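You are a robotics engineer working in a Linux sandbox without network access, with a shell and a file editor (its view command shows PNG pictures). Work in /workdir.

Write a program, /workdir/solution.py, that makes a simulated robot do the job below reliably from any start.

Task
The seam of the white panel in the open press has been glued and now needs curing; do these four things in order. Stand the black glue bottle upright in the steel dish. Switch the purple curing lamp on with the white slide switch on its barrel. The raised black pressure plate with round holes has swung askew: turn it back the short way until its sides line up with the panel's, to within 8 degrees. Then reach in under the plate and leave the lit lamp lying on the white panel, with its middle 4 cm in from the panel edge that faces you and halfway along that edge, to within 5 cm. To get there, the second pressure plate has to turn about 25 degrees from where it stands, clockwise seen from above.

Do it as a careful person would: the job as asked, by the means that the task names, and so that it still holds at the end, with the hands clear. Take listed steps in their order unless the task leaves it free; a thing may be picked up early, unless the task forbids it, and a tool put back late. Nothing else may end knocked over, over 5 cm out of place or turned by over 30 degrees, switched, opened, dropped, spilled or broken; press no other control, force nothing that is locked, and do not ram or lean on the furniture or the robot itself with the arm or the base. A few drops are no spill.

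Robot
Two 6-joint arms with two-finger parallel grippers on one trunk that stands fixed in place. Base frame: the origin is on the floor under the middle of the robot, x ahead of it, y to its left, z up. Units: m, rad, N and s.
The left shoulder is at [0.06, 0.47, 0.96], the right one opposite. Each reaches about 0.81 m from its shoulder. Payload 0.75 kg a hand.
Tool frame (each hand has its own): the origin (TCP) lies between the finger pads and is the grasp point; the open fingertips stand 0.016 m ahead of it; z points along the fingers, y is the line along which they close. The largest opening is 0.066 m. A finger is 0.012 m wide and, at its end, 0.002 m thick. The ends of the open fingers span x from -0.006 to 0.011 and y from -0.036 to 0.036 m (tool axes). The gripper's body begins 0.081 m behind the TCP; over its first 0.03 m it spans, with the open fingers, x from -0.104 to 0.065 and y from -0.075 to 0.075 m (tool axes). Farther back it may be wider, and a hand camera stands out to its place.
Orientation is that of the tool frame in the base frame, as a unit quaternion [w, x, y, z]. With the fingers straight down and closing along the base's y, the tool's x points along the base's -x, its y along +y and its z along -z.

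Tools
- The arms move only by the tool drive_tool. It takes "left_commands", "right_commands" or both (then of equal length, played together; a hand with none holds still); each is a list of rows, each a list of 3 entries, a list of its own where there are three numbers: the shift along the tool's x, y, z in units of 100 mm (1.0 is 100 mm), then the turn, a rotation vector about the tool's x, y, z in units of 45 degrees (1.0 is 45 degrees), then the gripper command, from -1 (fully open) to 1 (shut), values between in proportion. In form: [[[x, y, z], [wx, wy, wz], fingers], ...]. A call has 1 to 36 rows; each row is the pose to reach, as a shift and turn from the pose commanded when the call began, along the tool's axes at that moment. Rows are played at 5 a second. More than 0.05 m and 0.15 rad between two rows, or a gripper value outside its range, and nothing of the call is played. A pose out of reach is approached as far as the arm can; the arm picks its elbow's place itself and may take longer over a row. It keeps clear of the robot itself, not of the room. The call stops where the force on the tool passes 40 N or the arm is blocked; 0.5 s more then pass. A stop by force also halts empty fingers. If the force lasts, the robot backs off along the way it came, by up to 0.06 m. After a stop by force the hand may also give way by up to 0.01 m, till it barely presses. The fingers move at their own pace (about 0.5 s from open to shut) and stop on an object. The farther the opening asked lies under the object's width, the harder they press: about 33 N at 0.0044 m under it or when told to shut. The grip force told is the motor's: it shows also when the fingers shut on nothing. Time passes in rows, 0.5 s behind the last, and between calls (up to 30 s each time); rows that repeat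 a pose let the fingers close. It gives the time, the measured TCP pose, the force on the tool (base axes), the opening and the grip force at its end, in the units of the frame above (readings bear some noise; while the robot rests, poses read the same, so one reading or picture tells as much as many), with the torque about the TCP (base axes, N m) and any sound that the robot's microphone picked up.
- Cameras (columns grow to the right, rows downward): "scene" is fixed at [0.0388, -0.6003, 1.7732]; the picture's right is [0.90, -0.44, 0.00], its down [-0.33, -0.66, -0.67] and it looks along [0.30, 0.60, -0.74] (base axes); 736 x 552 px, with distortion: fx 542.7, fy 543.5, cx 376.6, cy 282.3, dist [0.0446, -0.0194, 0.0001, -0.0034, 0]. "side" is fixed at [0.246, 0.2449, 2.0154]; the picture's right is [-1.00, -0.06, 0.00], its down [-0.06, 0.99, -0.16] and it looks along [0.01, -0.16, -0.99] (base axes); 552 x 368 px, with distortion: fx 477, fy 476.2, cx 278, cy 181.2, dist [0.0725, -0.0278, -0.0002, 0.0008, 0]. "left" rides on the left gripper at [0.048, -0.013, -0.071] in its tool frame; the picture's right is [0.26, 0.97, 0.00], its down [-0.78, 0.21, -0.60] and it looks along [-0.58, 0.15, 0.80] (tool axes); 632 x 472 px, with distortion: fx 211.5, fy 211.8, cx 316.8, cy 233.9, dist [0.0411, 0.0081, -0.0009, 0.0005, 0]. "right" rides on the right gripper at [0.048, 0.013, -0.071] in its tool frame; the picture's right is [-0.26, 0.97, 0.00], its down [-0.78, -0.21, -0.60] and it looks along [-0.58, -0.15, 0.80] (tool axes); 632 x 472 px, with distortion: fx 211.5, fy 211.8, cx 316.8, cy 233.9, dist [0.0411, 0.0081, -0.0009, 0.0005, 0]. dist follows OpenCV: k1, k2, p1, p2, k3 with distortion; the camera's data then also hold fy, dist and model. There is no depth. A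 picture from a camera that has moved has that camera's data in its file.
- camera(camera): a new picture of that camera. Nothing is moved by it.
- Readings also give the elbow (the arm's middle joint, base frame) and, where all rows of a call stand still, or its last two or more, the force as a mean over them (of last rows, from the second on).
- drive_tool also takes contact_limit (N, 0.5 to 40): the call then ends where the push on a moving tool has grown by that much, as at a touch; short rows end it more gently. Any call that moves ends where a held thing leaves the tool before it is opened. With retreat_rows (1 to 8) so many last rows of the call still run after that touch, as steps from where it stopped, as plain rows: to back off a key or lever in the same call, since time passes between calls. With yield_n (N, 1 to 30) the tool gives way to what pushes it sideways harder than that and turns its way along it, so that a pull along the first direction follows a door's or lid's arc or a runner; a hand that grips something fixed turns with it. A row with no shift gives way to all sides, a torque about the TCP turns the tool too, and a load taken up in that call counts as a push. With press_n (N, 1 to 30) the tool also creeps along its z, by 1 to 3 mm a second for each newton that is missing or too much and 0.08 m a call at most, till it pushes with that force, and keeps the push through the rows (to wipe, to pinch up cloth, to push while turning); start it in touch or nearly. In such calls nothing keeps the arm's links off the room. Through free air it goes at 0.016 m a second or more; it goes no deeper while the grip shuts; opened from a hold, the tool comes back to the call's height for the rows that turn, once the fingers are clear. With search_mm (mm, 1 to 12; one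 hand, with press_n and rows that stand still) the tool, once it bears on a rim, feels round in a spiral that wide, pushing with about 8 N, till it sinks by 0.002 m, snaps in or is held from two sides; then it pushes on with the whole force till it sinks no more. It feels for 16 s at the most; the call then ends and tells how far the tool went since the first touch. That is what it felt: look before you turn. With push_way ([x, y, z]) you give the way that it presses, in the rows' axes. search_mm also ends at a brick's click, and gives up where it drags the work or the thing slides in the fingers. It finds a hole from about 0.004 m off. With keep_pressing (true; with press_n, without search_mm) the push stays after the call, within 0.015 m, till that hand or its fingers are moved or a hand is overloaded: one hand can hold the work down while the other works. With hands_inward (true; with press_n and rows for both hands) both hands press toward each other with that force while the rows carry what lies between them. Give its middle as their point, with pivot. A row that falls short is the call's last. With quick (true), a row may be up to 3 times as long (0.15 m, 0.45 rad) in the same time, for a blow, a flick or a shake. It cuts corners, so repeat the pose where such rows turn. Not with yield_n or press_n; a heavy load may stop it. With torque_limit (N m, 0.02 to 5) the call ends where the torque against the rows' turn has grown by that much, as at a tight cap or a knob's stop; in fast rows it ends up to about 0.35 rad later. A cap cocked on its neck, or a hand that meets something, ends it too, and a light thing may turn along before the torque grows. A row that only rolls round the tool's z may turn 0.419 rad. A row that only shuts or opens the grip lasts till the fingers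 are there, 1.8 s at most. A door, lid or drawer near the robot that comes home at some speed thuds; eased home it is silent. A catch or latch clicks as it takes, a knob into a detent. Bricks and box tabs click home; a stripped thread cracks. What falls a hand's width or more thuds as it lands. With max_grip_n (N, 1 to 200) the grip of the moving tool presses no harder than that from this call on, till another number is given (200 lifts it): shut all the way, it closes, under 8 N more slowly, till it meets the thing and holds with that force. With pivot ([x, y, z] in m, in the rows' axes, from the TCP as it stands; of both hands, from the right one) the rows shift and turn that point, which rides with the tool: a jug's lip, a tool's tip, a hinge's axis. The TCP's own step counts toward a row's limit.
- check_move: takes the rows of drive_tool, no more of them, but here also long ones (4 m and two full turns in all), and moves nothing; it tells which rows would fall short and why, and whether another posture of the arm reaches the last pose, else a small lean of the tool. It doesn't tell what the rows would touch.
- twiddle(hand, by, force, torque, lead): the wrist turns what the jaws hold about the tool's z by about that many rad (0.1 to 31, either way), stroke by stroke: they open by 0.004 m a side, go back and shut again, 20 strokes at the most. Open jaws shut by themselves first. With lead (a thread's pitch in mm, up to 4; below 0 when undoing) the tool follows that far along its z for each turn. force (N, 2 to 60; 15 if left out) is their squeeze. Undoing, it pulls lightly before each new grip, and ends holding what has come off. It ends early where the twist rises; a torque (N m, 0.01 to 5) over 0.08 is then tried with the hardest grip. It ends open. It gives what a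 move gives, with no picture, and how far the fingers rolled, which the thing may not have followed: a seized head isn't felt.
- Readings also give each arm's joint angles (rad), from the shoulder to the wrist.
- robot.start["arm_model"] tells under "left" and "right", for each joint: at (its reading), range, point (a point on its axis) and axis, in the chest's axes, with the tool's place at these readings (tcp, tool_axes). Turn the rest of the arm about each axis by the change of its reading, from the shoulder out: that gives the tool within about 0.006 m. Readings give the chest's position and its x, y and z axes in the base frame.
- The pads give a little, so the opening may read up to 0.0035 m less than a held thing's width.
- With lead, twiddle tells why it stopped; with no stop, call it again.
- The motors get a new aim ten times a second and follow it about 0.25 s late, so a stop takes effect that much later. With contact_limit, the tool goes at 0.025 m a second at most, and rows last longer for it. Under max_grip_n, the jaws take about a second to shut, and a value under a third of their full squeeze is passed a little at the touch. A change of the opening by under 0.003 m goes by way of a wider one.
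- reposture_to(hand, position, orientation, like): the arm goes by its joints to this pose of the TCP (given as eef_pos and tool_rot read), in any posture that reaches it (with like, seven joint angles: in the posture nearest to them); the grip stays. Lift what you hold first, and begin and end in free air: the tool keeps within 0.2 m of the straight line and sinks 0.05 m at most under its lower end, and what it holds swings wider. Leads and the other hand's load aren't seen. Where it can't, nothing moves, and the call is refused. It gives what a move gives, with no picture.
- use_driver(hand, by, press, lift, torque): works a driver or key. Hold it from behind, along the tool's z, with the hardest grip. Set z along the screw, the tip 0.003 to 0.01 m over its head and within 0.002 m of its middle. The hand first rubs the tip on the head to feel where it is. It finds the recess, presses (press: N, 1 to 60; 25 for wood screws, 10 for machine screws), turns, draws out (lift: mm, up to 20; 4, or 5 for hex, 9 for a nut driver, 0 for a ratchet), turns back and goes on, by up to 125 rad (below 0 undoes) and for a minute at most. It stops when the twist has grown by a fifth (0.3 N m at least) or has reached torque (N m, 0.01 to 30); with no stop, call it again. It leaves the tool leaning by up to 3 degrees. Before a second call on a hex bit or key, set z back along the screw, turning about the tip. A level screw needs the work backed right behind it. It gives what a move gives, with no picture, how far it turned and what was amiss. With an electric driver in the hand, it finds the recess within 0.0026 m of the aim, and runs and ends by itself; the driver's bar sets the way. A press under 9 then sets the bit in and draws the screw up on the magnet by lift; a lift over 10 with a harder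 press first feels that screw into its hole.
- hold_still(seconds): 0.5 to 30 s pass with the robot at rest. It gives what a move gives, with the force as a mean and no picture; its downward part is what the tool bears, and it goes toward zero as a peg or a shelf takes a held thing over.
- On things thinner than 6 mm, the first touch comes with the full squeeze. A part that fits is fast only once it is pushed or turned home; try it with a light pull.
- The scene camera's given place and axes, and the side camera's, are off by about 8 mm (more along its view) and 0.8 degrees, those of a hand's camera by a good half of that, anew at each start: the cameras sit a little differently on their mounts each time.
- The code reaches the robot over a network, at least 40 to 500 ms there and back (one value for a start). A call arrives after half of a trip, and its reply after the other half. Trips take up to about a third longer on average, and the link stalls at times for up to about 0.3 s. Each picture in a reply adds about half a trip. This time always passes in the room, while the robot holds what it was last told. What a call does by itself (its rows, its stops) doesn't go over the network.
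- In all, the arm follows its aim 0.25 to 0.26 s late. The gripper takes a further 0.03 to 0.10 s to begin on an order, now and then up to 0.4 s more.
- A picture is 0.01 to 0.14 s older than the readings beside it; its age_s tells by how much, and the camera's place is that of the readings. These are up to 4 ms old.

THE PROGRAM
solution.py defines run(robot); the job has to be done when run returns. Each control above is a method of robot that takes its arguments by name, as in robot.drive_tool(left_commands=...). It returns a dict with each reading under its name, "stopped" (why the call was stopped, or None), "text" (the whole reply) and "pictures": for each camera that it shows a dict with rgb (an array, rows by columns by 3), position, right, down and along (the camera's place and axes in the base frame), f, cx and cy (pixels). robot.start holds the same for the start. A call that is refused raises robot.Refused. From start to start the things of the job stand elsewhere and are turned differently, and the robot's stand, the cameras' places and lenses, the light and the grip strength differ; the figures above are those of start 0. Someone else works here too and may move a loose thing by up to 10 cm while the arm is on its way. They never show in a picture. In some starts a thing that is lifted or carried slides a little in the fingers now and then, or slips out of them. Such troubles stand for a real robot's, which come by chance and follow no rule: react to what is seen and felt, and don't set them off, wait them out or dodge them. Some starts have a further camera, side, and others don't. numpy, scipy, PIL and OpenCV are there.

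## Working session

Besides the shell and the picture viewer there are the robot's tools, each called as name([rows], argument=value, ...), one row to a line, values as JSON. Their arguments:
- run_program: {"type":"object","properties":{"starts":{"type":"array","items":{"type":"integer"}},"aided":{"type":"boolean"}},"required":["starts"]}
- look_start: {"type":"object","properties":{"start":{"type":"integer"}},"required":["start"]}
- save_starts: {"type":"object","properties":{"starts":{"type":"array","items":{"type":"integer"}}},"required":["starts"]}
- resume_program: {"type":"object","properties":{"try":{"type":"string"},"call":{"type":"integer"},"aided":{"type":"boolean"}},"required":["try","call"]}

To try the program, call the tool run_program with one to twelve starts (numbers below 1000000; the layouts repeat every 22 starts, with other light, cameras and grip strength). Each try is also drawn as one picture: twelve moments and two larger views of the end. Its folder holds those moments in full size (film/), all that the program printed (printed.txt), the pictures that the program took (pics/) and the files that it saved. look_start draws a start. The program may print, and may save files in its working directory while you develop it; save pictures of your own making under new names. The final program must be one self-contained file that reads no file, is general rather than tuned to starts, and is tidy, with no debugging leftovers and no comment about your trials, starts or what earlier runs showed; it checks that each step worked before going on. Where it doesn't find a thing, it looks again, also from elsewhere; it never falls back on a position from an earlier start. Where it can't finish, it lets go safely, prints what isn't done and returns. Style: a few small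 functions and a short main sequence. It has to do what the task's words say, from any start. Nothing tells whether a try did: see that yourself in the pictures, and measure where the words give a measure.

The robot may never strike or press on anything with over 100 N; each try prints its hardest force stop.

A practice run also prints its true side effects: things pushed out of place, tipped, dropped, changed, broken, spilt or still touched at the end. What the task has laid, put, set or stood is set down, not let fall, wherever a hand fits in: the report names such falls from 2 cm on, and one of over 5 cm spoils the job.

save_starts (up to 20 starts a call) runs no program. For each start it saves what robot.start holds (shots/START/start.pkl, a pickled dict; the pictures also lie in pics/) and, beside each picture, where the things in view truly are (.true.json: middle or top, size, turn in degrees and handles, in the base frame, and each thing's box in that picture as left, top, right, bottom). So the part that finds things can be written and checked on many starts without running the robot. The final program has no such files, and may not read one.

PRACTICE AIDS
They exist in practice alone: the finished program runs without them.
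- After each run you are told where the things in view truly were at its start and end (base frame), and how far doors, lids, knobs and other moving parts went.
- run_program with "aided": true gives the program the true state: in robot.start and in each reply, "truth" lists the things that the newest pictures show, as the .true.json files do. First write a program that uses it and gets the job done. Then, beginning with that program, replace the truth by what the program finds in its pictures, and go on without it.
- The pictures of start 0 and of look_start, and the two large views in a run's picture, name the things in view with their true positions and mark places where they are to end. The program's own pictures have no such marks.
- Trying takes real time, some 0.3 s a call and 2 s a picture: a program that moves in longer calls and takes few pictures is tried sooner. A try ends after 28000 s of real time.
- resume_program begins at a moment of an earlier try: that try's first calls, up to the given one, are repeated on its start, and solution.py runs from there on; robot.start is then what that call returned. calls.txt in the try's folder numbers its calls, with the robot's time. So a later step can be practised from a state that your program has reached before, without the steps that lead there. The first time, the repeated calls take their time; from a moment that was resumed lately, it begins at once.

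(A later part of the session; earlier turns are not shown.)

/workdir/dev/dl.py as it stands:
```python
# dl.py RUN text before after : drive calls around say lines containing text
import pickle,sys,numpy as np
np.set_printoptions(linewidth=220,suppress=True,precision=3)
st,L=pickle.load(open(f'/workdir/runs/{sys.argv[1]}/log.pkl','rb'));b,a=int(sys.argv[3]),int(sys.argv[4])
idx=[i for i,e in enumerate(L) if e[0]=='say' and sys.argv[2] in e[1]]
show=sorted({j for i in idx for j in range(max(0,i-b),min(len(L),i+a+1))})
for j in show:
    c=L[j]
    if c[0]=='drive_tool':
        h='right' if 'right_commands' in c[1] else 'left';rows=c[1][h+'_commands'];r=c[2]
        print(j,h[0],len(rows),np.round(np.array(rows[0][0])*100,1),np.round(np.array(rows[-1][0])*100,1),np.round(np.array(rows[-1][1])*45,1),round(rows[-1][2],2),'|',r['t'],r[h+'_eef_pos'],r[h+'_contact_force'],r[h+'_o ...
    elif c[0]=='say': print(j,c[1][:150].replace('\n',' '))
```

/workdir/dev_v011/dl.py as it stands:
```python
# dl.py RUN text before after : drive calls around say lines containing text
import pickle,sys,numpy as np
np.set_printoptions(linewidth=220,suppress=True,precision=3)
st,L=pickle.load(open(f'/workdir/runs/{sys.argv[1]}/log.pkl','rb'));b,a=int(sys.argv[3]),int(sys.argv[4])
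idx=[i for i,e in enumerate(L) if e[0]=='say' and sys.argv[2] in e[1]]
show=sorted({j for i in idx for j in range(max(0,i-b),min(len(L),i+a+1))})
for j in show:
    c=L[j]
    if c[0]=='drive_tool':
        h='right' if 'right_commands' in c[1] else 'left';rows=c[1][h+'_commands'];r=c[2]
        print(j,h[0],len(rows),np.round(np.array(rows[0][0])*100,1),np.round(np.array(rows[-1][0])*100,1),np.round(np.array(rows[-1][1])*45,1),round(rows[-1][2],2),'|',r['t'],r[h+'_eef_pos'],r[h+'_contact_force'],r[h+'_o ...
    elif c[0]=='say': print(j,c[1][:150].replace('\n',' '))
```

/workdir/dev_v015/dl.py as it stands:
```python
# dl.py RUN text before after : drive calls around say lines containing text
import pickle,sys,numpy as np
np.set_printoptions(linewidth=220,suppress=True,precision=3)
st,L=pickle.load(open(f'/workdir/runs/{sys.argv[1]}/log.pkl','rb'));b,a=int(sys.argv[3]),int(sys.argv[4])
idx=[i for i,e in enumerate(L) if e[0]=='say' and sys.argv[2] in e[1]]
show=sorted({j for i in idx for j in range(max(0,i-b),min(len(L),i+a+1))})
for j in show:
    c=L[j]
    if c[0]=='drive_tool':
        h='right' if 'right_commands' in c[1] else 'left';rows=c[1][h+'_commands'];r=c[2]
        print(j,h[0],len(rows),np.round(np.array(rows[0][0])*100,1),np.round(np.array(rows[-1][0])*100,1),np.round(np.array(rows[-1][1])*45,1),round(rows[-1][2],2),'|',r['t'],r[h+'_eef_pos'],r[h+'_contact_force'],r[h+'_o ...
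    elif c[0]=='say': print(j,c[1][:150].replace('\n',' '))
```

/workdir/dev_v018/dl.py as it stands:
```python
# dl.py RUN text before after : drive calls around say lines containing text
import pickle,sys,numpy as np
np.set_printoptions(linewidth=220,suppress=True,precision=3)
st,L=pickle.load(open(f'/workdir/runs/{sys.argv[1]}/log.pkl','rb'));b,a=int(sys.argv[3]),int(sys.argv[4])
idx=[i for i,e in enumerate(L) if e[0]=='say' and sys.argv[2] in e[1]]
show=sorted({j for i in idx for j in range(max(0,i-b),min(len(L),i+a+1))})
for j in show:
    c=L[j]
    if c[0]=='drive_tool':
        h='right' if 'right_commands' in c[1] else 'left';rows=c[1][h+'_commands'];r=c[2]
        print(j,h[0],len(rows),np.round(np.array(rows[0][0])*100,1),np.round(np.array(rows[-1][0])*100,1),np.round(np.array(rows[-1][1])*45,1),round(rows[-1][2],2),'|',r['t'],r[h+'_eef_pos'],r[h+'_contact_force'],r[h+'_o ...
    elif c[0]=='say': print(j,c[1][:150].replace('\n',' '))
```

View /workdir/m0.png

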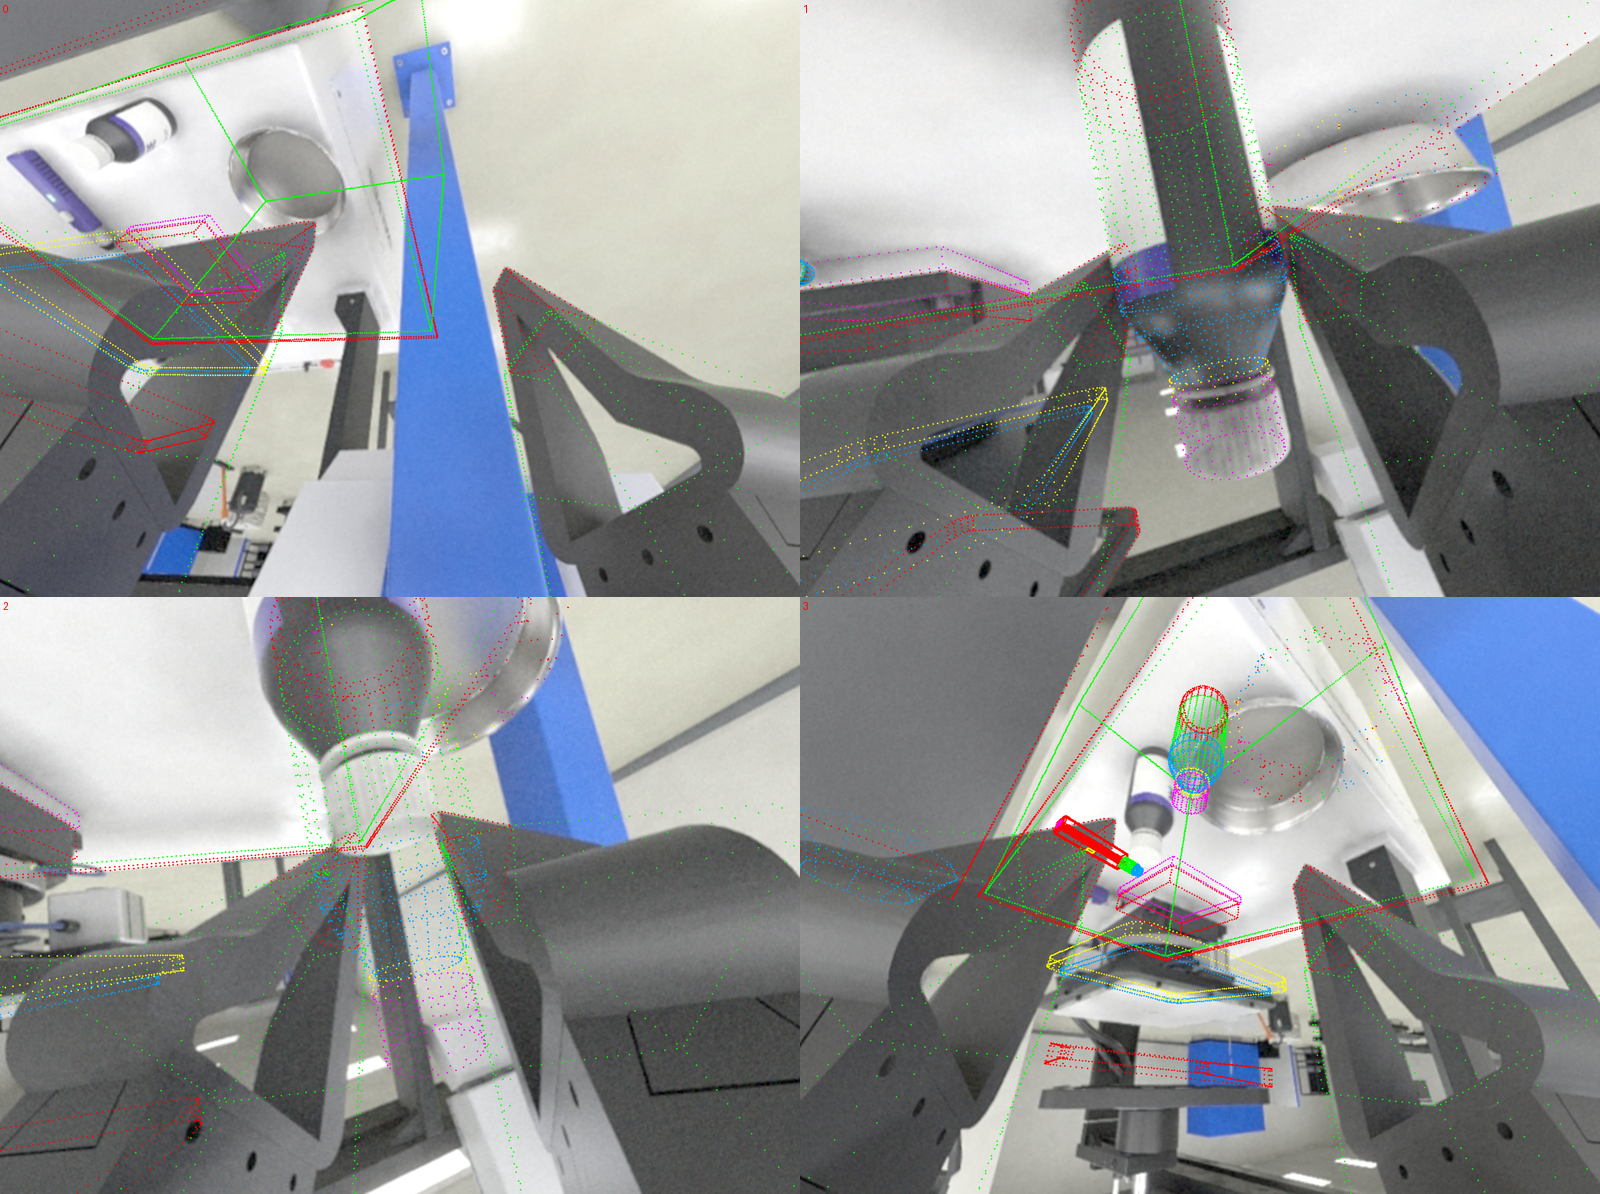

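```bash
cd /workdir/dev && for s in 29 31 32 37; do echo "== $s"; grep "^plan" ../runs/020_start$s/say.txt | head -3; python dl.py 020_start$s "slipped" 12 4 | cut -c1-200; done; echo; for d in ../runs/01[0158]_*; do echo -n "$(basename $d) "; grep -m1 "^plan" $d/say.txt | cut -c1-60 | tr '\n' ' '; grep -c slipped $d/say.txt; done
```

```text
== 29
plan left 10 [-0.059  0.134  0.872] [-70.  32.   0.] to [-0.114  0.32   0.814] 12
plan left 15 [-0.07   0.146  0.878] [-70.  32.   0.] to [-0.116  0.318  0.814] 12
plan left 37 [-0.051  0.23   0.878] [-70.  48.  -0.] to [-0.116  0.318  0.814] 0
141 look 10 l [-0.072  0.157  0.882] [-70.  33.  -1.] d 1.2 0.1 116 0.9
142 hand [55.1, 56.0] [0.8, -0.3, 3.2, -0.4, -1.4, 0.9]
143     lamp [15, 5]
144     dish 0.4 [0.13, 0.01] 0.2
145     plate -1 25.3
146 route 0.02 4
147 l 10 [ 9.9  2.  -8. ] [ -26.7   41.4 -113.9] [-10.4  -2.8   0.4] 1.0 | 89.4 [0.444, 0.1807, 0.9675] [15.4, -8.3, -7.5] 0.0265 [ 0.426  0.119  2.131  1.712  0.56  -2.164] None
150 look 11 l [-0.056  0.246  0.968] [-58.  29.   6.] d 1.1 0.2 94 0.89
151 PRINT Setback: the thing has slipped from its grip.
152 l 3 [ 0. -0. -0.] [ 0. -0. -0.] [-0. -0.  0.] 1.0 | 91.0 [0.4435, 0.1808, 0.9675] [13.6, -7.4, -7.8] 0.0265 [ 0.426  0.119  2.133  1.71   0.56  -2.161] None
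155 look 12 l [-0.056  0.247  0.968] [-58.  29.   6.] d 0.9 0.1 94 0.85
== 31
plan right 36 [-0.252  0.242  0.876] [20. 40.  0.] to [-0.15   0.384  0.814] 36
100 look 7 r [-0.254  0.244  0.877] [20. 40. -1.] d 1.0 0.1 46 1.0
101 hand [-37.0, -17.6] [3.2, -2.3, 4.0, 0.5, -4.5, -0.7]
102     lamp []
103     dish 0.48 [-0.15, 0.37] 0.46
104     plate 6 24.0
105 route 0.029 4
106 r 10 [-13.5   3.9  -2.9] [-93.8  48.2  -1. ] [-6.8  3.3 -6.8] 1.0 | 58.1 [0.2825, 0.1058, 0.9681] [-4.2, -20.1, -2.1] 0.024 [ 1.384  0.604  1.201 -0.792  0.897  1.204] None
109 look 8 r [-0.218  0.31   0.966] [29. 43. -0.] d 1.8 0.2 54 0.83
110 PRINT Setback: the thing has slipped from its grip.
111 r 3 [ 0. -0.  0.] [ 0. -0.  0.] [ 0. -0.  0.] 1.0 | 59.7 [0.2826, 0.1068, 0.9683] [-4.0, -19.3, -2.7] 0.024 [ 1.382  0.606  1.196 -0.791  0.897  1.204] None
114 look 9 r [-0.217  0.311  0.967] [29. 43.  0.] d 0.2 0.0 54 0.84
== 32
plan left 29 [-0.188  0.077  0.874] [-10.  32.   0.] to [-0.074  0.234  0.814] -12
plan left 33 [-0.17   0.194  0.876] [-80.  32. 180.] to [-0.076  0.238  0.814] 12
plan right 30 [-0.263 -0.016  0.849] [ -53.   80. -150.] to [-0.263 -0.026  0.8  ] 82
72 look 5 l [-0.186  0.079  0.876] [-10.  32.   1.] d 0.0 0.0 20 0.91
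73 hand [76.5, 76.3] [2.3, -0.2, -2.1, -0.3, -1.0, 0.3]
74     lamp []
75     dish 0.55 [-0.09, 0.23] 0.61
76     plate 0 24.9
77 route 0.029 5
78 l 12 [ 3.5  4.6 -4.9] [-67.6 134.5 -64.6] [ 7.1 -1.9 -3.4] 1.0 | 36.5 [0.3245, 0.2075, 0.9776] [3.5, -13.5, -2.6] 0.0267 [ 1.126 -0.202  2.452 -1.548  0.681  2.136] None
81 look 6 l [-0.18   0.211  0.978] [-18.  30.  -8.] d 0.4 0.2 51 0.79
82 PRINT Setback: the thing has slipped from its grip.
83 l 3 [-0.  0.  0.] [-0.  0.  0.] [-0. -0. -0.] 1.0 | 38.0 [0.3245, 0.2087, 0.9779] [4.4, -12.6, -4.3] 0.0267 [ 1.124 -0.206  2.454 -1.548  0.681  2.138] None
86 look 7 l [-0.18   0.212  0.978] [-18.  30.  -8.] d 0.5 0.1 50 0.75
== 37
plan left 37 [-0.257  0.178  0.876] [-110.   48.    0.] to [-0.084  0.312  0.814] 60
plan left 36 [-0.161  0.242  0.877] [-140.   40.    0.] to [-0.09   0.314  0.814] 84
plan right 25 [-0.208 -0.084  0.849] [  20.   50. -120.] to [-0.194 -0.087  0.802] 140
75 look 5 l [-0.256  0.178  0.88 ] [-110.   48.   -0.] d 0.0 0.0 30 0.7
76 hand [78.8, 80.3] [1.5, -0.6, -1.0, -0.5, -1.6, 0.2]
77     lamp []
78     dish 0.35 [-0.05, 0.02] 0.26
79     plate 0 25.1
80 route 0.029 4
81 l 10 [ -2.2  10.  -13.1] [  30.2   88.9 -134.2] [-21.7   1.  -21.2] 1.0 | 35.9 [0.3678, 0.2487, 0.963] [0.8, -0.4, -9.5] 0.0271 [ 0.3   -0.077  2.196  0.935  0.845 -1.686] None
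84 look 6 l [-0.14   0.254  0.958] [-80.  48.   1.] d 1.8 0.2 180 0.91
85 PRINT Setback: the thing has slipped from its grip.
86 l 3 [ 0. -0.  0.] [ 0. -0.  0.] [-0.  0. -0.] 1.0 | 37.6 [0.3685, 0.249, 0.9639] [2.9, -1.1, -9.2] 0.0271 [ 0.298 -0.079  2.194  0.937  0.845 -1.686] None
89 look 7 l [-0.139  0.254  0.959] [-79.  48.   1.] d 0.9 0.2 172 0.92

010_start1 plan left 16 [-0.139  0.071  0.86 ] [ -20.   32. -180.] to [ 0
010_start2 plan left 19 [-0.127  0.148  0.876] [-21.  25.  -0.] to [-0. 0
010_start3 plan left 24 [-0.15   0.102  0.877] [ -1.  26. 180.] to [-0. 0
010_start4 plan left 32 [-0.222  0.13   0.877] [ -90.   32. -180.] to [ 0
010_start5 plan left 37 [-0.233  0.095  0.874] [-31.  48.   0.] to [-0. 0
010_start6 plan left 15 [-0.078  0.147  0.873] [-60.  31.  -1.] to [-0. 0
011_start10 plan left 27 [-0.185  0.078  0.874] [-10.  32.   0.] to [-0. 0
011_start11 plan left 20 [-0.127  0.131  0.875] [-30.  26.   0.] to [-0. 0
011_start12 plan left 37 [-0.239  0.115  0.876] [-30.  48.   0.] to [-0. 0
011_start7 plan left 10 [-0.061  0.14   0.875] [-60.  32.   0.] to [-0. 0
011_start8 plan left 37 [-0.258  0.096  0.878] [-30.  48.   0.] to [-0. 0
011_start9 plan left 37 [-0.253  0.243  0.875] [-40.  48.   0.] to [-0. 0
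015_start13 plan left 20 [-0.119  0.142  0.877] [-70.  26.   0.] to [-0. 0
015_start14 plan left 37 [-0.23   0.127  0.875] [-20.  48.   0.] to [-0. 0
015_start15 plan left 37 [-0.256  0.179  0.875] [-110.   48.    0.] to [ 0
015_start16 plan left 17 [-0.127  0.137  0.874] [-100.   26.    0.] to [ 0
015_start17 plan left 37 [-0.257  0.151  0.876] [-30.  48.   0.] to [-0. 0
015_start18 plan left 4 [-0.117  0.064  0.863] [-20.  14.   0.] to [-0.1 0
015_start20 plan left 13 [-0.081  0.142  0.879] [-70.  32.   0.] to [-0. 0
015_start21 plan left 36 [-0.183  0.058  0.875] [-20.  40.   0.] to [-0. 0
018_start22 plan left 37 [-0.203  0.162  0.875] [-20.  48.   0.] to [-0. 0
018_start23 plan left 16 [-0.144  0.071  0.878] [-30.  26.   0.] to [-0. 0
018_start24 plan left 20 [-0.12   0.15   0.881] [-80.  40.   0.] to [-0. 0
018_start25 plan left 24 [-0.149  0.104  0.878] [-10.  32.   0.] to [-0. 0
018_start26 plan left 33 [-0.222  0.126  0.876] [-80.  32.  -0.] to [-0. 0
018_start28 plan left 18 [-0.077  0.154  0.878] [-60.  32.   0.] to [-0. 0
018_start30 plan left 37 [-0.26   0.094  0.876] [-30.  48.   0.] to [-0. 0
018_start33 plan left 20 [-0.131  0.138  0.881] [-70.  26.   0.] to [-0. 0
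018_start38 plan left 18 [-0.127  0.134  0.876] [-80.  32.  -0.] to [-0. 0
018_start39 plan left 37 [-0.256  0.152  0.874] [-30.  48.   0.] to [-0. 0
```

```bash
cd /workdir/dev && grep -v "^    \(dish\|plate\|lamp\)\|^roll\|^settle\|seen plate\|seen dish" ../runs/020_start29/say.txt | head -130 | cut -c1-130
```

```text
PRINT STEP finding the press
press 233.23 [0.5, -0.06] 25.35
look 0 l [-0.238  0.409  1.153] [-37.  81.  -8.] d 5.1 2.0 262 0.79
  seen lamp [-0.254 -0.091  0.798] -102.4 1.0
    bottle 7 [-8]
    bottle 7 []
look 1 r [-0.233 -0.3    1.151] [19. 82. -9.] d 3.1 1.3 276 0.95
  seen lamp [-0.255 -0.088  0.801] -102.8 1.0
    bottle 7 [-15]
    bottle 7 [3, 0, -31, -33]
PRINT STEP standing the glue bottle in the dish
look 2 l [-0.2    0.388  1.038] [-39.  65.   0.] d 2.8 0.5 194 0.77
  seen lamp [-0.253 -0.09   0.8  ] -102.5 1.0
    bottle 7 [-2]
    bottle 7 [1, -4]
look 3 l [-0.143  0.233  0.929] [ -99.   35. -179.] d 0.5 0.2 109 0.83
  seen lamp [-0.255 -0.092  0.8  ] -102.3 1.0
    bottle 7 [31, 26, 20, -40]
  seen bottle [-0.059  0.134  0.798] 0.0 1.0
route 0.029 5
plan left 10 [-0.059  0.134  0.872] [-70.  32.   0.] to [-0.114  0.32   0.814] 12
route 0.029 4
look 4 l [-0.126  0.229  0.909] [-74.  42. -46.] d 4.6 0.7 167 0.75
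    bottle 1 [32]
  seen bottle [-0.067  0.147  0.8  ] 0.0 1.0
look 5 l [-0.076  0.185  0.902] [-70.  32.   0.] d 1.1 0.3 123 0.75
  seen lamp [-0.256 -0.089  0.8  ] -103.0 1.0
    bottle 1 [34]
  seen bottle [-0.068  0.152  0.805] 0.0 1.0
PRINT Setback: the thing has been moved.
look 6 l [-0.081  0.231  0.962] [-81.  50.  -1.] d 1.6 0.1 172 0.68
  seen lamp [-0.257 -0.088  0.8  ] -103.9 1.0
    bottle 1 [27]
    bottle 7 [56, 54, 53, 51, 48, 42, 24]
  seen bottle [-0.066  0.146  0.799] 0.0 1.0
route 0.029 3
look 7 l [-0.195  0.45   1.005] [-59.  49.   1.] d 1.7 0.5 186 0.65
  seen lamp [-0.254 -0.092  0.802] -102.5 1.0
    bottle 1 [38]
  seen bottle [-0.069  0.142  0.801] 0.0 1.0
route 0.029 6
plan left 15 [-0.07   0.146  0.878] [-70.  32.   0.] to [-0.116  0.318  0.814] 12
route 0.029 3
look 8 l [-0.146  0.292  0.966] [-74.  36.   0.] d 0.7 0.3 272 0.8
  seen lamp [-0.255 -0.093  0.799] -102.8 1.0
    bottle 1 [53]
  seen bottle [-0.068  0.146  0.801] 0.0 1.0
look 9 l [-0.086  0.196  0.906] [-70.  32.  -0.] d 1.9 0.3 131 0.75
  seen lamp [-0.256 -0.091  0.8  ] -103.0 1.0
    bottle 1 [37]
  seen bottle [-0.069  0.152  0.805] 0.0 1.0
grip 0.0449
look 10 l [-0.072  0.157  0.882] [-70.  33.  -1.] d 1.2 0.1 116 0.9
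hand [55.1, 56.0] [0.8, -0.3, 3.2, -0.4, -1.4, 0.9]
route 0.02 4
look 11 l [-0.056  0.246  0.968] [-58.  29.   6.] d 1.1 0.2 94 0.89
PRINT Setback: the thing has slipped from its grip.
look 12 l [-0.056  0.247  0.968] [-58.  29.   6.] d 0.9 0.1 94 0.85
down [ -0.2  -0.7 -47.7] 17
route 0.029 3
look 13 l [-0.084  0.309  0.96 ] [-60.  51.   0.] d 1.3 0.4 165 0.72
  seen lamp [-0.257 -0.091  0.798] -103.3 1.0
    bottle 1 [38]
  seen bottle [-0.051  0.23   0.804] 0.0 1.0
route 0.029 4
look 14 l [-0.198  0.451  1.005] [-59.  49.   1.] d 1.0 0.4 193 0.66
  seen lamp [-0.254 -0.092  0.8  ] -102.7 1.0
    bottle 1 [20]
route 0.029 4
plan left 37 [-0.051  0.23   0.878] [-70.  48.  -0.] to [-0.116  0.318  0.814] 0
route 0.029 4
look 15 l [-0.132  0.341  0.958] [-71.  49.  -3.] d 1.1 0.3 227 0.83
  seen lamp [-0.256 -0.093  0.799] -102.8 1.0
    bottle 1 [4]
    bottle 7 [12, 1, 0, -20, -22, -24, -28]
    bottle 7 [-13]
route 0.029 3
look 16 l [-0.066  0.267  0.922] [-70.  48.   1.] d 3.3 0.6 179 0.75
  seen lamp [-0.26  -0.089  0.798] -103.8 1.0
    bottle 1 [3]
    bottle 7 [24, 22, 21, 17, 1, -17, -24]
    bottle 7 [-23, -67]
PRINT Setback: the thing is not in front of the hand.
look 17 l [-0.063  0.31   0.96 ] [-80.  50.  -1.] d 1.5 0.3 204 0.7
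  seen lamp [-0.258 -0.089  0.799] -103.6 1.0
    bottle 1 [58]
  seen bottle [-0.049  0.226  0.8  ] 0.0 1.0
route 0.029 4
look 18 l [-0.199  0.453  1.005] [-59.  49.   1.] d 1.6 0.6 190 0.66
  seen lamp [-0.254 -0.091  0.801] -102.5 1.0
    bottle 1 [24]
route 0.029 4
plan left 37 [-0.049  0.226  0.874] [-70.  48.  -0.] to [-0.116  0.32   0.814] 0
route 0.029 4
look 19 l [-0.128  0.339  0.96 ] [-70.  49.  -2.] d 1.2 0.3 222 0.82
  seen lamp [-0.256 -0.092  0.799] -102.7 1.0
    bottle 1 [-5]
    bottle 7 [11, 6, 5, -11, -18, -21, -28]
    bottle 7 [-12, -17]
look 20 l [-0.064  0.264  0.917] [-70.  49.   0.] d 1.8 0.4 175 0.76
  seen lamp [-0.26  -0.089  0.799] -103.6 1.0
    bottle 1 [26]
    bottle 7 [25, 23, 23, 20, -8, -11, -15]
    bottle 7 [-5]
PRINT Setback: the thing is not in front of the hand.
look 21 l [-0.061  0.306  0.958] [-80.  50.  -0.] d 0.9 0.2 204 0.72
  seen lamp [-0.259 -0.088  0.799] -103.6 1.0
    bottle 1 [46]
  seen bottle [-0.05   0.225  0.8  ] 0.0 1.0
route 0.029 4
look 22 l [-0.196  0.453  1.006] [-60.  49.   0.] d 1.4 0.7 182 0.64
  seen lamp [-0.254 -0.091  0.801] -102.5 1.0
    bottle 1 [13]
route 0.029 4
plan left 36 [-0.05   0.225  0.874] [-60.  48.  -0.] to [-0.116  0.318  0.814] 0
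route 0.029 5
look 23 l [-0.146  0.365  0.974] [-61.  53.  -2.] d 0.3 0.2 263 0.89
  seen lamp [-0.256 -0.091  0.799] -102.6 1.0
    bottle 1 [28]
    bottle 7 [30, 28, 25, 21, 12, 8, 3]
  seen bottle [-0.052  0.226  0.802] 0.0 1.0
look 24 l [-0.069  0.26   0.916] [-60.  49.   0.] d 2.4 0.4 157 0.76
    bottle 1 [-36]
    bottle 7 [-27, -32, -36, -39, -40, -41, -43]
    bottle 7 [-7, -38, -71]
PRINT Setback: the thing is not in front of the hand.
look 25 l [-0.092  0.295  0.961] [-61.  50.  -0.] d 1.0 0.2 187 0.74
  seen lamp [-0.258 -0.091  0.797] -103.2 1.0
    bottle 1 [33]
  seen bottle [-0.052  0.227  0.803] 0.0 1.0
```

```bash
cd /workdir/dev && export OMP_NUM_THREADS=1 OPENBLAS_NUM_THREADS=1 && python rp.py 020_start29 3 15 16 17 20 24
```

```text
(no output)
```

View /workdir/m0.png

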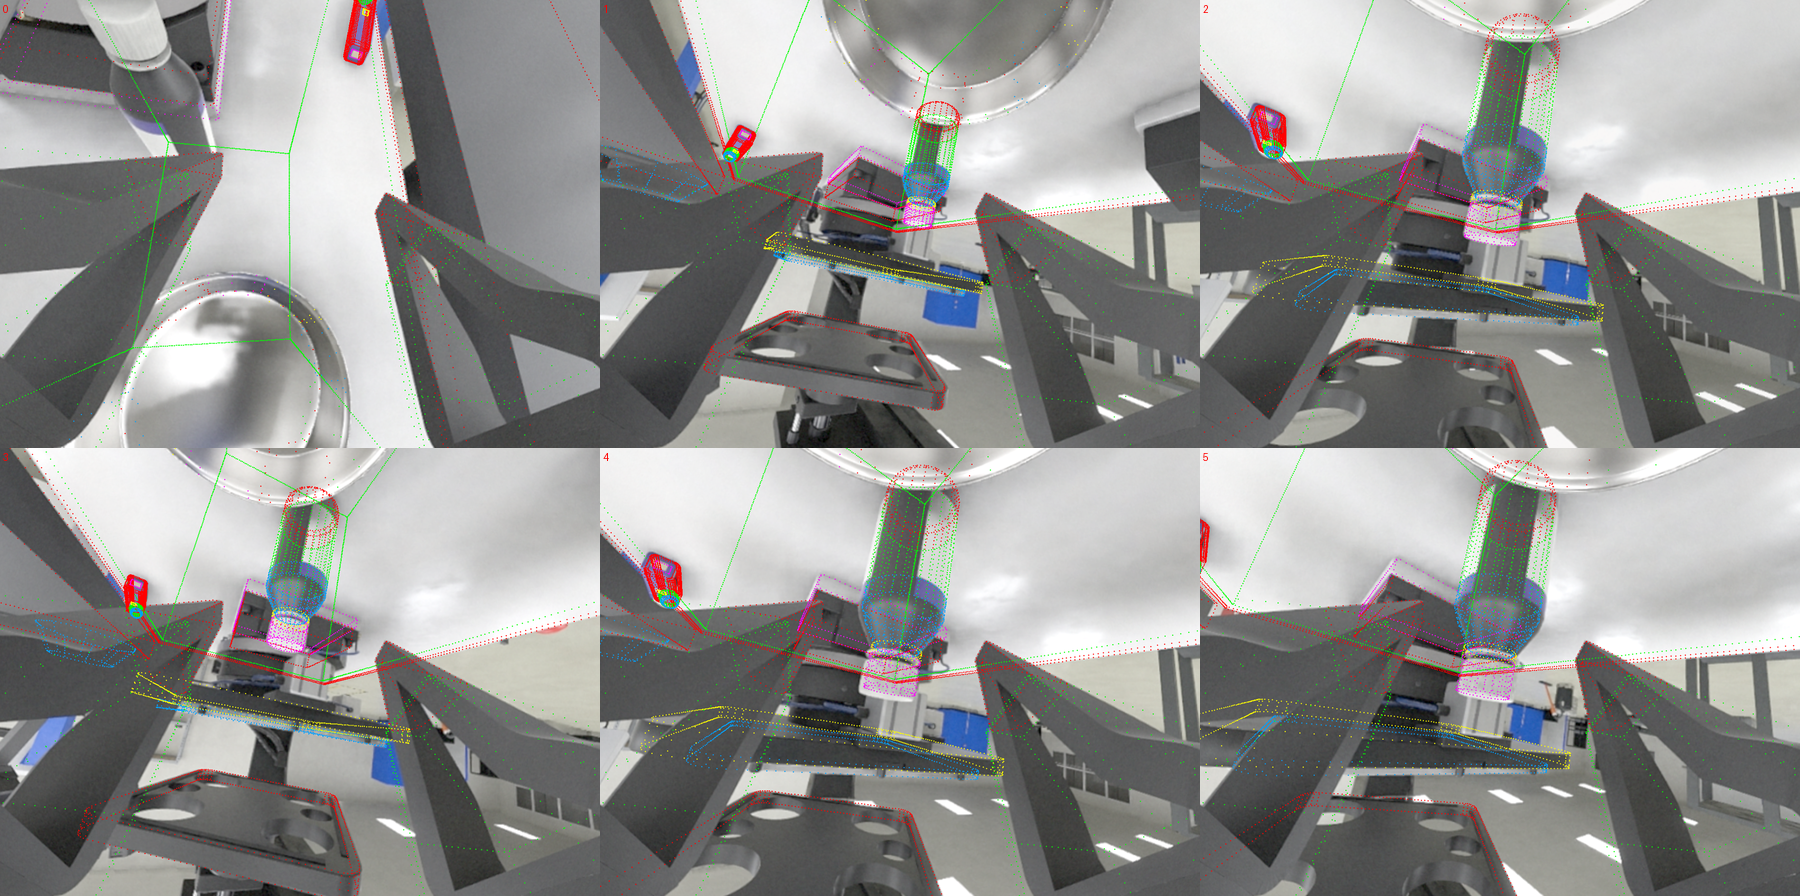

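```bash
cd /workdir/dev && grep -v "^    \(dish\|plate\|lamp\)\|^roll\|^settle\|seen plate\|seen lamp\|^route" ../runs/020_start35/say.txt | head -48 | cut -c1-130; python dl.py 020_start35 STOPPED 16 6 | cut -c1-210
```

```text
PRINT STEP finding the press
press 192.88 [0.55, -0.16] 24.95
look 0 l [-0.288  0.518  1.146] [-33.  84.  -2.] d 6.9 2.8 176 0.64
  seen dish [-0.18  0.36  0.8 ] 0.0 1.0
    bottle 7 [-8, -10]
    bottle 7 []
look 1 r [-0.286 -0.202  1.151] [53. 84. 25.] d 0.9 3.7 338 0.87
    bottle 7 [1, -34]
    bottle 7 [-15, -24, -25, -29, -31]
PRINT STEP standing the glue bottle in the dish
look 2 l [-0.259  0.429  1.04 ] [-38.  65.   2.] d 3.4 0.3 161 0.58
  seen dish [-0.182  0.36   0.8  ] 0.0 1.0
    bottle 7 [-18]
    bottle 7 [2]
look 3 l [-0.223  0.195  0.954] [-60.  50.  -0.] d 8.1 0.5 203 0.73
    bottle 7 [48, 39, 39, 37, 31, 31, 31]
  seen bottle [-0.12   0.139  0.805] 0.0 1.0
plan left 23 [-0.12   0.139  0.879] [-70.  26.   0.] to [-0.182  0.36   0.814] -12
look 4 l [-0.204  0.188  0.938] [-82.  36.  -8.] d 6.6 1.1 192 0.68
    bottle 1 [46]
  seen bottle [-0.12   0.139  0.804] 0.0 1.0
look 5 l [-0.137  0.191  0.906] [-70.  26.   0.] d 1.6 0.2 156 0.67
    bottle 1 [44]
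  seen bottle [-0.116  0.137  0.8  ] 0.0 1.0
grip 0.0437
look 6 l [-0.117  0.136  0.873] [-70.  27.  -0.] d 1.0 0.0 104 0.72
hand [66.0, 64.9] [0.1, 0.2, -2.0, -0.2, -2.2, 0.3]
look 7 l [-0.103  0.272  0.954] [-72.  21.   1.] d 1.5 0.3 110 0.72
hand [12.1, 10.1] [-6.7, 0.5, -2.5, 0.2, 0.7, -0.4]
look 8 l [-0.183  0.359  0.946] [-82.  28.  -0.] d 0.5 0.1 141 0.76
hand [28.3, 28.9] [-2.3, 0.2, -1.1, 0.1, 0.4, -0.2]
look 9 r [-0.263  0.225  0.988] [59. 51. -1.] d 5.8 0.7 71 0.65
  seen dish [-0.184  0.36   0.8  ] 0.0 1.0
down [ 1.6 -0.9 16.2] 10
look 10 l [-0.187  0.359  0.93 ] [-83.  29.  -2.] d 1.2 0.3 164 0.87
hand [14.4, 19.5] [5.5, 0.0, 2.6, 0.0, -1.7, -0.1]
look 11 r [-0.298  0.262  0.986] [38. 51. -1.] d 0.0 0.0 28 0.35
  seen dish [-0.19  0.36  0.8 ] 0.0 1.0
down [ 1.2 -0.  16.7] 10
look 12 l [-0.186  0.359  0.93 ] [-83.  29.  -0.] d 0.4 0.1 171 0.87
hand [11.0, 16.4] [5.4, 0.0, 2.5, 0.0, -1.0, -0.1]
look 13 r [-0.265  0.228  0.99 ] [59. 50. -0.] d 1.4 0.2 76 0.72
  seen dish [-0.184  0.36   0.8  ] 0.0 1.0
down [ 0.4 -1.7 15.8] 13
look 14 l [-0.193  0.361  0.927] [-83.  29.  -1.] d 0.3 0.1 160 0.87
hand [25.4, 25.4] [5.2, 0.1, 2.6, 0.0, 0.0, -0.0]
look 15 l [-0.186  0.358  0.94 ] [-82.  28.  -0.] d 0.7 0.1 158 0.84
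hand [10.4, 11.7] [5.3, 0.0, 2.5, 0.0, -0.0, -0.0]
723 r 4 [ 0. -0.  0.] [ 0. -0.  0.] [-0.  0. -0.] 1.0 | 489.0 [0.3126, -0.0437, 0.8773] [2.1, 2.7, -8.3] 0.0 [ 1.18   0.384  1.777 -0.611  0.672 -1.403] None
724 r 4 [-3.1  5.8  7.3] [-7.3 21.1 31.8] [-1.7  0.1  0. ] 1.0 | 490.7 [0.3208, -0.0506, 0.8614] [-0.2, 2.3, 5.8] 0.0 [ 1.159  0.405  1.812 -0.668  0.613 -1.339] None
725 r 1 [-2.1 -2.5  3.1] [-2.1 -2.5  3.1] [-0.4  0.1 -1.1] 1.0 | 491.9 [0.321, -0.0514, 0.8549] [-4.5, -12.9, 1.6] 0.0 [ 1.161  0.421  1.81  -0.675  0.614 -1.339] None
726 r 1 [-1.3 -1.5 -0.9] [-1.3 -1.5 -0.9] [ 0.  -0.4  0.5] 1.0 | 493.0 [0.32, -0.0487, 0.8553] [-3.9, -12.7, 1.3] 0.0 [ 1.164  0.424  1.801 -0.668  0.618 -1.339] None
727 settle 3 1.2 [ 1. 17.  7.  5.  4.  5.]
728 r 1 [-2.6  6.3  5.4] [-2.6  6.3  5.4] [-0.2 -0.1 -0.3] 1.0 | 494.2 [0.3197, -0.0502, 0.8518] [1.6, 1.4, 5.2] 0.0 [ 1.164  0.428  1.812 -0.686  0.607 -1.326] None
729 r 1 [ 0.1 -2.6  2.7] [ 0.1 -2.6  2.7] [ 0.4 -0.1  0.4] 1.0 | 495.2 [0.3202, -0.0492, 0.8503] [-5.8, -8.4, 7.7] 0.0 [ 1.162  0.433  1.808 -0.688  0.6   -1.325] None
730 r 1 [-4.3  5.2  3.6] [-4.3  5.2  3.6] [-0.7 -0.4 -0.1] 1.0 | 496.3 [0.3205, -0.0482, 0.8499] [-0.5, -2.4, 8.7] 0.0 [ 1.161  0.433  1.81  -0.689  0.595 -1.316] None
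731 r 1 [-3.2  2.6  2.4] [-3.2  2.6  2.4] [-0.6 -0.1 -1. ] 1.0 | 497.6 [0.3205, -0.0482, 0.8497] [-1.7, -7.4, 10.6] 0.0 [ 1.161  0.435  1.808 -0.686  0.593 -1.337] None
732 r 1 [-2.1  3.8  2.6] [-2.1  3.8  2.6] [-0.8  0.   1.2] 1.0 | 498.6 [0.3203, -0.0481, 0.8496] [1.1, 1.2, 15.5] 0.0 [ 1.164  0.435  1.81  -0.702  0.595 -1.302] None
733 r 1 [-2.6  3.5  2.8] [-2.6  3.5  2.8] [-0.7 -0.8 -0.4] 1.0 | 499.7 [0.3205, -0.0483, 0.8495] [-0.3, -3.2, 14.1] 0.0 [ 1.161  0.435  1.808 -0.686  0.595 -1.325] None
734 r 1 [-2.1  1.9  2.4] [-2.1  1.9  2.4] [-0.3  0.2  0. ] 1.0 | 500.8 [0.3205, -0.0483, 0.8495] [2.2, 1.9, 19.3] 0.0 [ 1.161  0.435  1.808 -0.686  0.597 -1.316] None
735 down [1.1 1.1 5.8] 19
736 r 1 [-1.4 -8.1 -2.9] [-1.4 -8.1 -2.9] [0.6 0.2 0.3] 1.0 | 501.8 [0.3204, -0.0481, 0.8495] [-0.6, -11.5, 17.4] 0.0 [ 1.164  0.436  1.805 -0.693  0.604 -1.309] None
737 r 1 [-5.4 -2.  -0.7] [-5.4 -2.  -0.7] [ 0.1 -0.6  0.5] 1.0 | 502.9 [0.3203, -0.0477, 0.8494] [1.3, -15.6, 18.5] 0.0 [ 1.168  0.44   1.801 -0.698  0.611 -1.285] None
738 r 1 [-3.3 -5.2 -3.5] [-3.3 -5.2 -3.5] [ 1.1 -0.5 -1.4] 1.0 | 504.1 [0.3192, -0.0454, 0.8519] [0.7, 2.0, 2.6] 0.0 [ 1.169  0.436  1.794 -0.686  0.613 -1.3  ] STOP
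739 STOPPED t: 504.1 left_eef_pos: [0.2698, 0.3511, 1.1535] left_tool_rot: [0.092, 0.238, 0.967, -0.027] left_contact_force: [-0.5, 0.1, -0.2] left_moment
740 PRINT Setback: the right arm was stopped: stopped in row 1 (right hand): the force on the tool passed its limit at 40 N (the readings are from after t
741 r 4 [0. 0. 0.] [0. 0. 0.] [-0.  0.  0.] -1.0 | 506.2 [0.32, -0.0456, 0.8521] [1.2, 4.0, 1.8] 0.0659 [ 1.169  0.436  1.796 -0.693  0.613 -1.297] None
742 r 10 [ -3.7   0.2 -10.1] [ -70.3    2.8 -114. ] [ -5.5  26.1 -17. ] -1.0 | 509.3 [0.2054, -0.0562, 0.906] [0.0, 14.6, -5.1] 0.0659 [ 1.614  0.408  1.85  -1.077  1.19  -0.995] None
745 look 49 r [-0.336  0.084  0.905] [ -1.  36. 179.] d 8.9 1.0 58 0.88
```

```bash
cd /workdir/dev && export OMP_NUM_THREADS=1 OPENBLAS_NUM_THREADS=1 && python rp.py 020_start35 6 8 9 10 47 48; python dl.py 020_start35 "look 10 " 20 0 | cut -c1-200;  grep -v "^    \(dish\|plate\|lamp\|bottle\)\|^roll\|seen plate\|^route" ../runs/020_start35/say.txt | awk '/^look 3[4-9] /{p=1} p' | head -75 | cut -c1-120
```

```text
128 r 24 [ -2.3  -1.1 -20.3] [ 144.1 -188.4 -321.5] [12.3 25.3 23. ] -1.0 | 86.7 [0.2989, -0.2821, 1.149] [7.7, 8.6, 7.0] 0.0659 [ 0.709 -0.337  1.648 -0.065  1.543  0.051] None
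129 r 4 [ 15.2 -12.4  -5.8] [ 65.6 -41.9 -24.1] [1.7 7.1 6.5] -1.0 | 88.4 [0.2662, -0.3581, 1.1572] [8.1, 6.7, 6.9] 0.0659 [ 0.539 -0.473  1.707 -0.049  1.731 -0.002] None
130 l 2 [7.7 0.8 4.7] [ 9.1  6.2 11.1] [-0.4  0.5 -0.6] 1.0 | 89.6 [0.3697, 0.201, 0.937] [-11.5, 6.7, 2.0] 0.0437 [ 0.333  0.103  2.279  1.529  0.871 -2.22 ] None
131 settle 1 2.5 [ 2. 12.  7.  1.  3.  4.]
132 l 1 [ 8.3 -3.6  0.1] [ 8.3 -3.6  0.1] [ 0.4  0.4 -0.6] 1.0 | 90.7 [0.3702, 0.2009, 0.9347] [2.0, -0.1, 4.3] 0.0437 [ 0.333  0.112  2.279  1.538  0.869 -2.239] None
133 l 1 [ 4.  -2.1  0.5] [ 4.  -2.1  0.5] [ 0.4  0.1 -0.3] 1.0 | 91.8 [0.3676, 0.2019, 0.9303] [1.9, -1.2, 5.9] 0.0437 [ 0.333  0.115  2.292  1.546  0.869 -2.25 ] None
134 l 1 [0.1 4.  1.8] [0.1 4.  1.8] [-0.1 -0.3  0.5] 1.0 | 92.9 [0.3676, 0.203, 0.9246] [-12.1, 1.7, 0.7] 0.0438 [ 0.33   0.131  2.292  1.546  0.871 -2.257] None
135 l 1 [ 6.4 -2.4  2.9] [ 6.4 -2.4  2.9] [ 0.1 -0.  -0. ] 1.0 | 93.9 [0.3694, 0.2023, 0.9211] [-0.5, 0.1, 4.5] 0.0437 [ 0.33   0.147  2.292  1.567  0.873 -2.29 ] None
136 l 1 [ 4.2 -0.2  1.9] [ 4.2 -0.2  1.9] [-0.2  0.3  0. ] 1.0 | 95.1 [0.3699, 0.202, 0.917] [2.1, -2.2, 5.9] 0.0437 [ 0.33   0.161  2.293  1.581  0.873 -2.316] None
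137 l 1 [ 4.  -1.4  1.5] [ 4.  -1.4  1.5] [ 0.   0.2 -0.3] 1.0 | 96.2 [0.369, 0.2032, 0.9137] [4.1, 1.7, 6.3] 0.0437 [ 0.33   0.164  2.302  1.592  0.866 -2.328] None
138 l 1 [ 2.3 -1.9  2.6] [ 2.3 -1.9  2.6] [ 0.7 -0.3 -0.1] 1.0 | 97.4 [0.3671, 0.202, 0.9086] [3.1, -1.5, 5.2] 0.0437 [ 0.332  0.182  2.306  1.609  0.876 -2.356] None
139 l 1 [3.1 4.6 0.9] [3.1 4.6 0.9] [-0.6  0.4  0. ] 1.0 | 98.5 [0.3665, 0.2026, 0.9042] [-7.3, 1.9, 3.7] 0.0437 [ 0.332  0.19   2.307  1.607  0.874 -2.356] None
140 l 1 [3.8 1.9 1.8] [3.8 1.9 1.8] [-0.3 -0.1  0.1] 1.0 | 99.5 [0.368, 0.2044, 0.9] [-6.6, 1.7, 3.7] 0.0437 [ 0.326  0.204  2.307  1.613  0.873 -2.377] None
141 l 1 [ 3.2 -3.6  4.2] [ 3.2 -3.6  4.2] [ 0.4 -0.3 -0.1] 1.0 | 100.7 [0.3705, 0.2026, 0.8976] [2.6, 0.1, 5.0] 0.0437 [ 0.33   0.216  2.306  1.646  0.873 -2.405] None
142 l 1 [ 3.8 -3.   1.2] [ 3.8 -3.   1.2] [0.7 0.4 0. ] 1.0 | 101.9 [0.3696, 0.2023, 0.896] [5.8, -1.9, 4.7] 0.0437 [ 0.33   0.222  2.307  1.646  0.874 -2.41 ] None
143 l 1 [ 3.7 -1.7  1.4] [ 3.7 -1.7  1.4] [ 0.3  0.2 -0.1] 1.0 | 102.9 [0.3691, 0.2018, 0.8959] [5.0, -1.2, 10.2] 0.0437 [ 0.332  0.222  2.309  1.653  0.874 -2.421] None
144 down [ 1.6 -0.9 16.2] 10
145 l 6 [-10.2   3.4  -3.9] [-45.3   3.7 -24.2] [-0.8 -0.8  0.9] 1.0 | 105.1 [0.3639, 0.203, 0.9244] [-0.7, 0.5, -11.3] 0.0437 [ 0.333  0.124  2.295  1.525  0.873 -2.227] None
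148 look 10 l [-0.187  0.359  0.93 ] [-83.  29.  -2.] d 1.2 0.3 164 0.87
look 34 r [-0.3    0.242  0.94 ] [ 19.  37. -10.] d 3.9 0.5 57 0.76
  seen dish [-0.186  0.362  0.8  ] 0.0 1.0
  seen bottle [-0.214  0.151  0.799] 0.0 1.0
look 35 r [-0.269  0.151  0.897] [-1. 26. -1.] d 1.4 0.4 77 0.72
  seen lamp [-0.196  0.005  0.801] 139.2 1.0
  seen bottle [-0.215  0.152  0.801] 0.0 1.0
settle 2 1.4 [ 2. 11.  7.  3.  5.  4.]
settle 1 1.2 [ 2. 11.  7.  3.  5.  1.]
grip 0.0451
look 36 r [-0.219  0.152  0.879] [-0. 26. -1.] d 0.8 0.2 46 0.79
hand [64.1, 65.0] [1.4, 0.0, -0.7, 0.5, -1.7, -0.9]
  seen lamp [-0.196  0.004  0.8  ] 139.4 1.0
look 37 r [-0.181  0.277  0.995] [30. 31.  2.] d 4.1 0.4 52 0.66
hand [58.2, 58.0] [-0.1, 0.1, 0.8, -0.0, 0.6, -0.0]
look 38 r [-0.189  0.358  0.954] [49. 27.  1.] d 2.9 0.3 36 0.99
hand [26.3, 26.0] [1.5, 0.7, -5.8, -0.3, -3.7, 0.3]
look 39 l [-0.241  0.455  1.036] [-60.  65.  -0.] d 0.0 0.0 131 0.46
  seen dish [-0.178  0.368  0.8  ] 0.0 1.0
settle 2 2.3 [ 2. 11.  7.  3.  4.  1.]
down [ 0.  -0.4  0.8] 13
look 40 r [-0.191  0.359  0.893] [49. 26.  1.] d 1.0 0.1 37 1.0
hand [49.6, 30.8] [-0.3, -0.3, 0.8, -0.1, -0.4, 0.3]
look 41 l [-0.275  0.429  1.061] [-40.  67.   1.] d 2.6 1.1 195 0.63
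  seen dish [-0.182  0.366  0.8  ] 0.0 1.0
  seen bottle [-0.184  0.365  0.815] 0.0 1.0
PRINT STEP switching the lamp on
look 42 r [-0.25  -0.095  1.009] [58. 66. -1.] d 6.4 1.2 179 0.83
  seen lamp [-0.192  0.001  0.801] 139.3 1.0
plan right 21 [-0.206  0.009  0.848] [-26.  50. 150.] to [-0.192  0.001  0.801] 139
look 43 r [-0.219 -0.062  0.942] [-28.  57. 170.] d 3.3 0.9 75 0.88
  seen lamp [-0.191  0.004  0.801] 139.3 1.0
look 44 r [-0.204  0.007  0.88 ] [-27.  50. 149.] d 0.6 0.1 50 0.76
  seen lamp [-0.212  0.081  0.797] 138.2 1.0
PRINT Setback: the thing has been moved.
look 45 r [-0.334  0.077  0.912] [ -1.  35. 178.] d 3.5 0.4 63 0.77
  seen lamp [-0.21   0.084  0.799] 137.7 1.0
  seen dish [-0.184  0.36   0.8  ] 0.0 1.0
plan right 30 [-0.222  0.089  0.847] [  18.   60. -150.] to [-0.21   0.084  0.799] 138
look 46 r [-0.273  0.087  0.891] [   5.   54. -168.] d 6.3 0.6 40 0.83
  seen lamp [-0.208  0.086  0.805] 138.5 1.0
look 47 r [-0.223  0.088  0.887] [  17.   60. -151.] d 3.1 0.7 53 0.73
  seen lamp [-0.21   0.086  0.799] 139.1 1.0
switch 0.02
settle 2 1.5 [ 2. 11.  7.  5.  4.  6.]
down [0.5 1.4 7.8] 25
look 48 r [-0.235  0.099  0.881] [  20.   61. -150.] d 0.9 0.2 45 0.71
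  seen lamp [-0.215  0.09   0.8  ] 138.7 1.0
  seen dish [-0.182  0.37   0.8  ] 0.0 1.0
switch 0.75
settle 3 1.2 [ 1. 17.  7.  5.  4.  5.]
down [1.1 1.1 5.8] 19
STOPPED t: 504.1
left_eef_pos: [0.2698, 0.3511, 1.1535]
left_tool_rot: [0.092, 0.238, 0.967, -0.027]
left_contact_force: [-0.5, 0.1, -0.2]
left_moment: [0.01, 0.0, -0.04]
left_opening: 0.0657
left_grip_force: 0.0
left_joint angles: [0.513, -0.466, 0.0, 1.716, 0.003, 1.702, 0.03]
left_elbow: [-0.0109, 0.5099, 1.2549]
right_eef_pos: [0.3192, -0.0454, 0.8519]
right_tool_rot: [-0.124, 0.96, -0.078, 0.24]
righ
PRINT Setback: the right arm was stopped: stopped in row 1 (right hand): the force on the tool passed its limit at 40 N 
look 49 r [-0.336  0.084  0.905] [ -1.  36. 179.] d 8.9 1.0 58 0.88
  seen lamp [-0.215  0.088  0.799] 136.5 1.0
  seen dish [-0.182  0.36   0.8  ] 0.0 1.0
plan right 30 [-0.226  0.091  0.847] [  31.   60. -150.] to [-0.215  0.088  0.799] 136
look 50 r [-0.281  0.083  0.874] [   9.   58. -173.] d 1.5 0.3 36 0.69
  seen lamp [-0.215  0.086  0.801] 137.2 1.0
look 51 r [-0.228  0.089  0.884] [  32.   60. -150.] d 3.2 0.3 44 0.75
  seen lamp [-0.215  0.084  0.803] 137.0 1.0
  seen dish [-0.182  0.366  0.8  ] 0.0 1.0
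switch 0.92
switch 0.92
```

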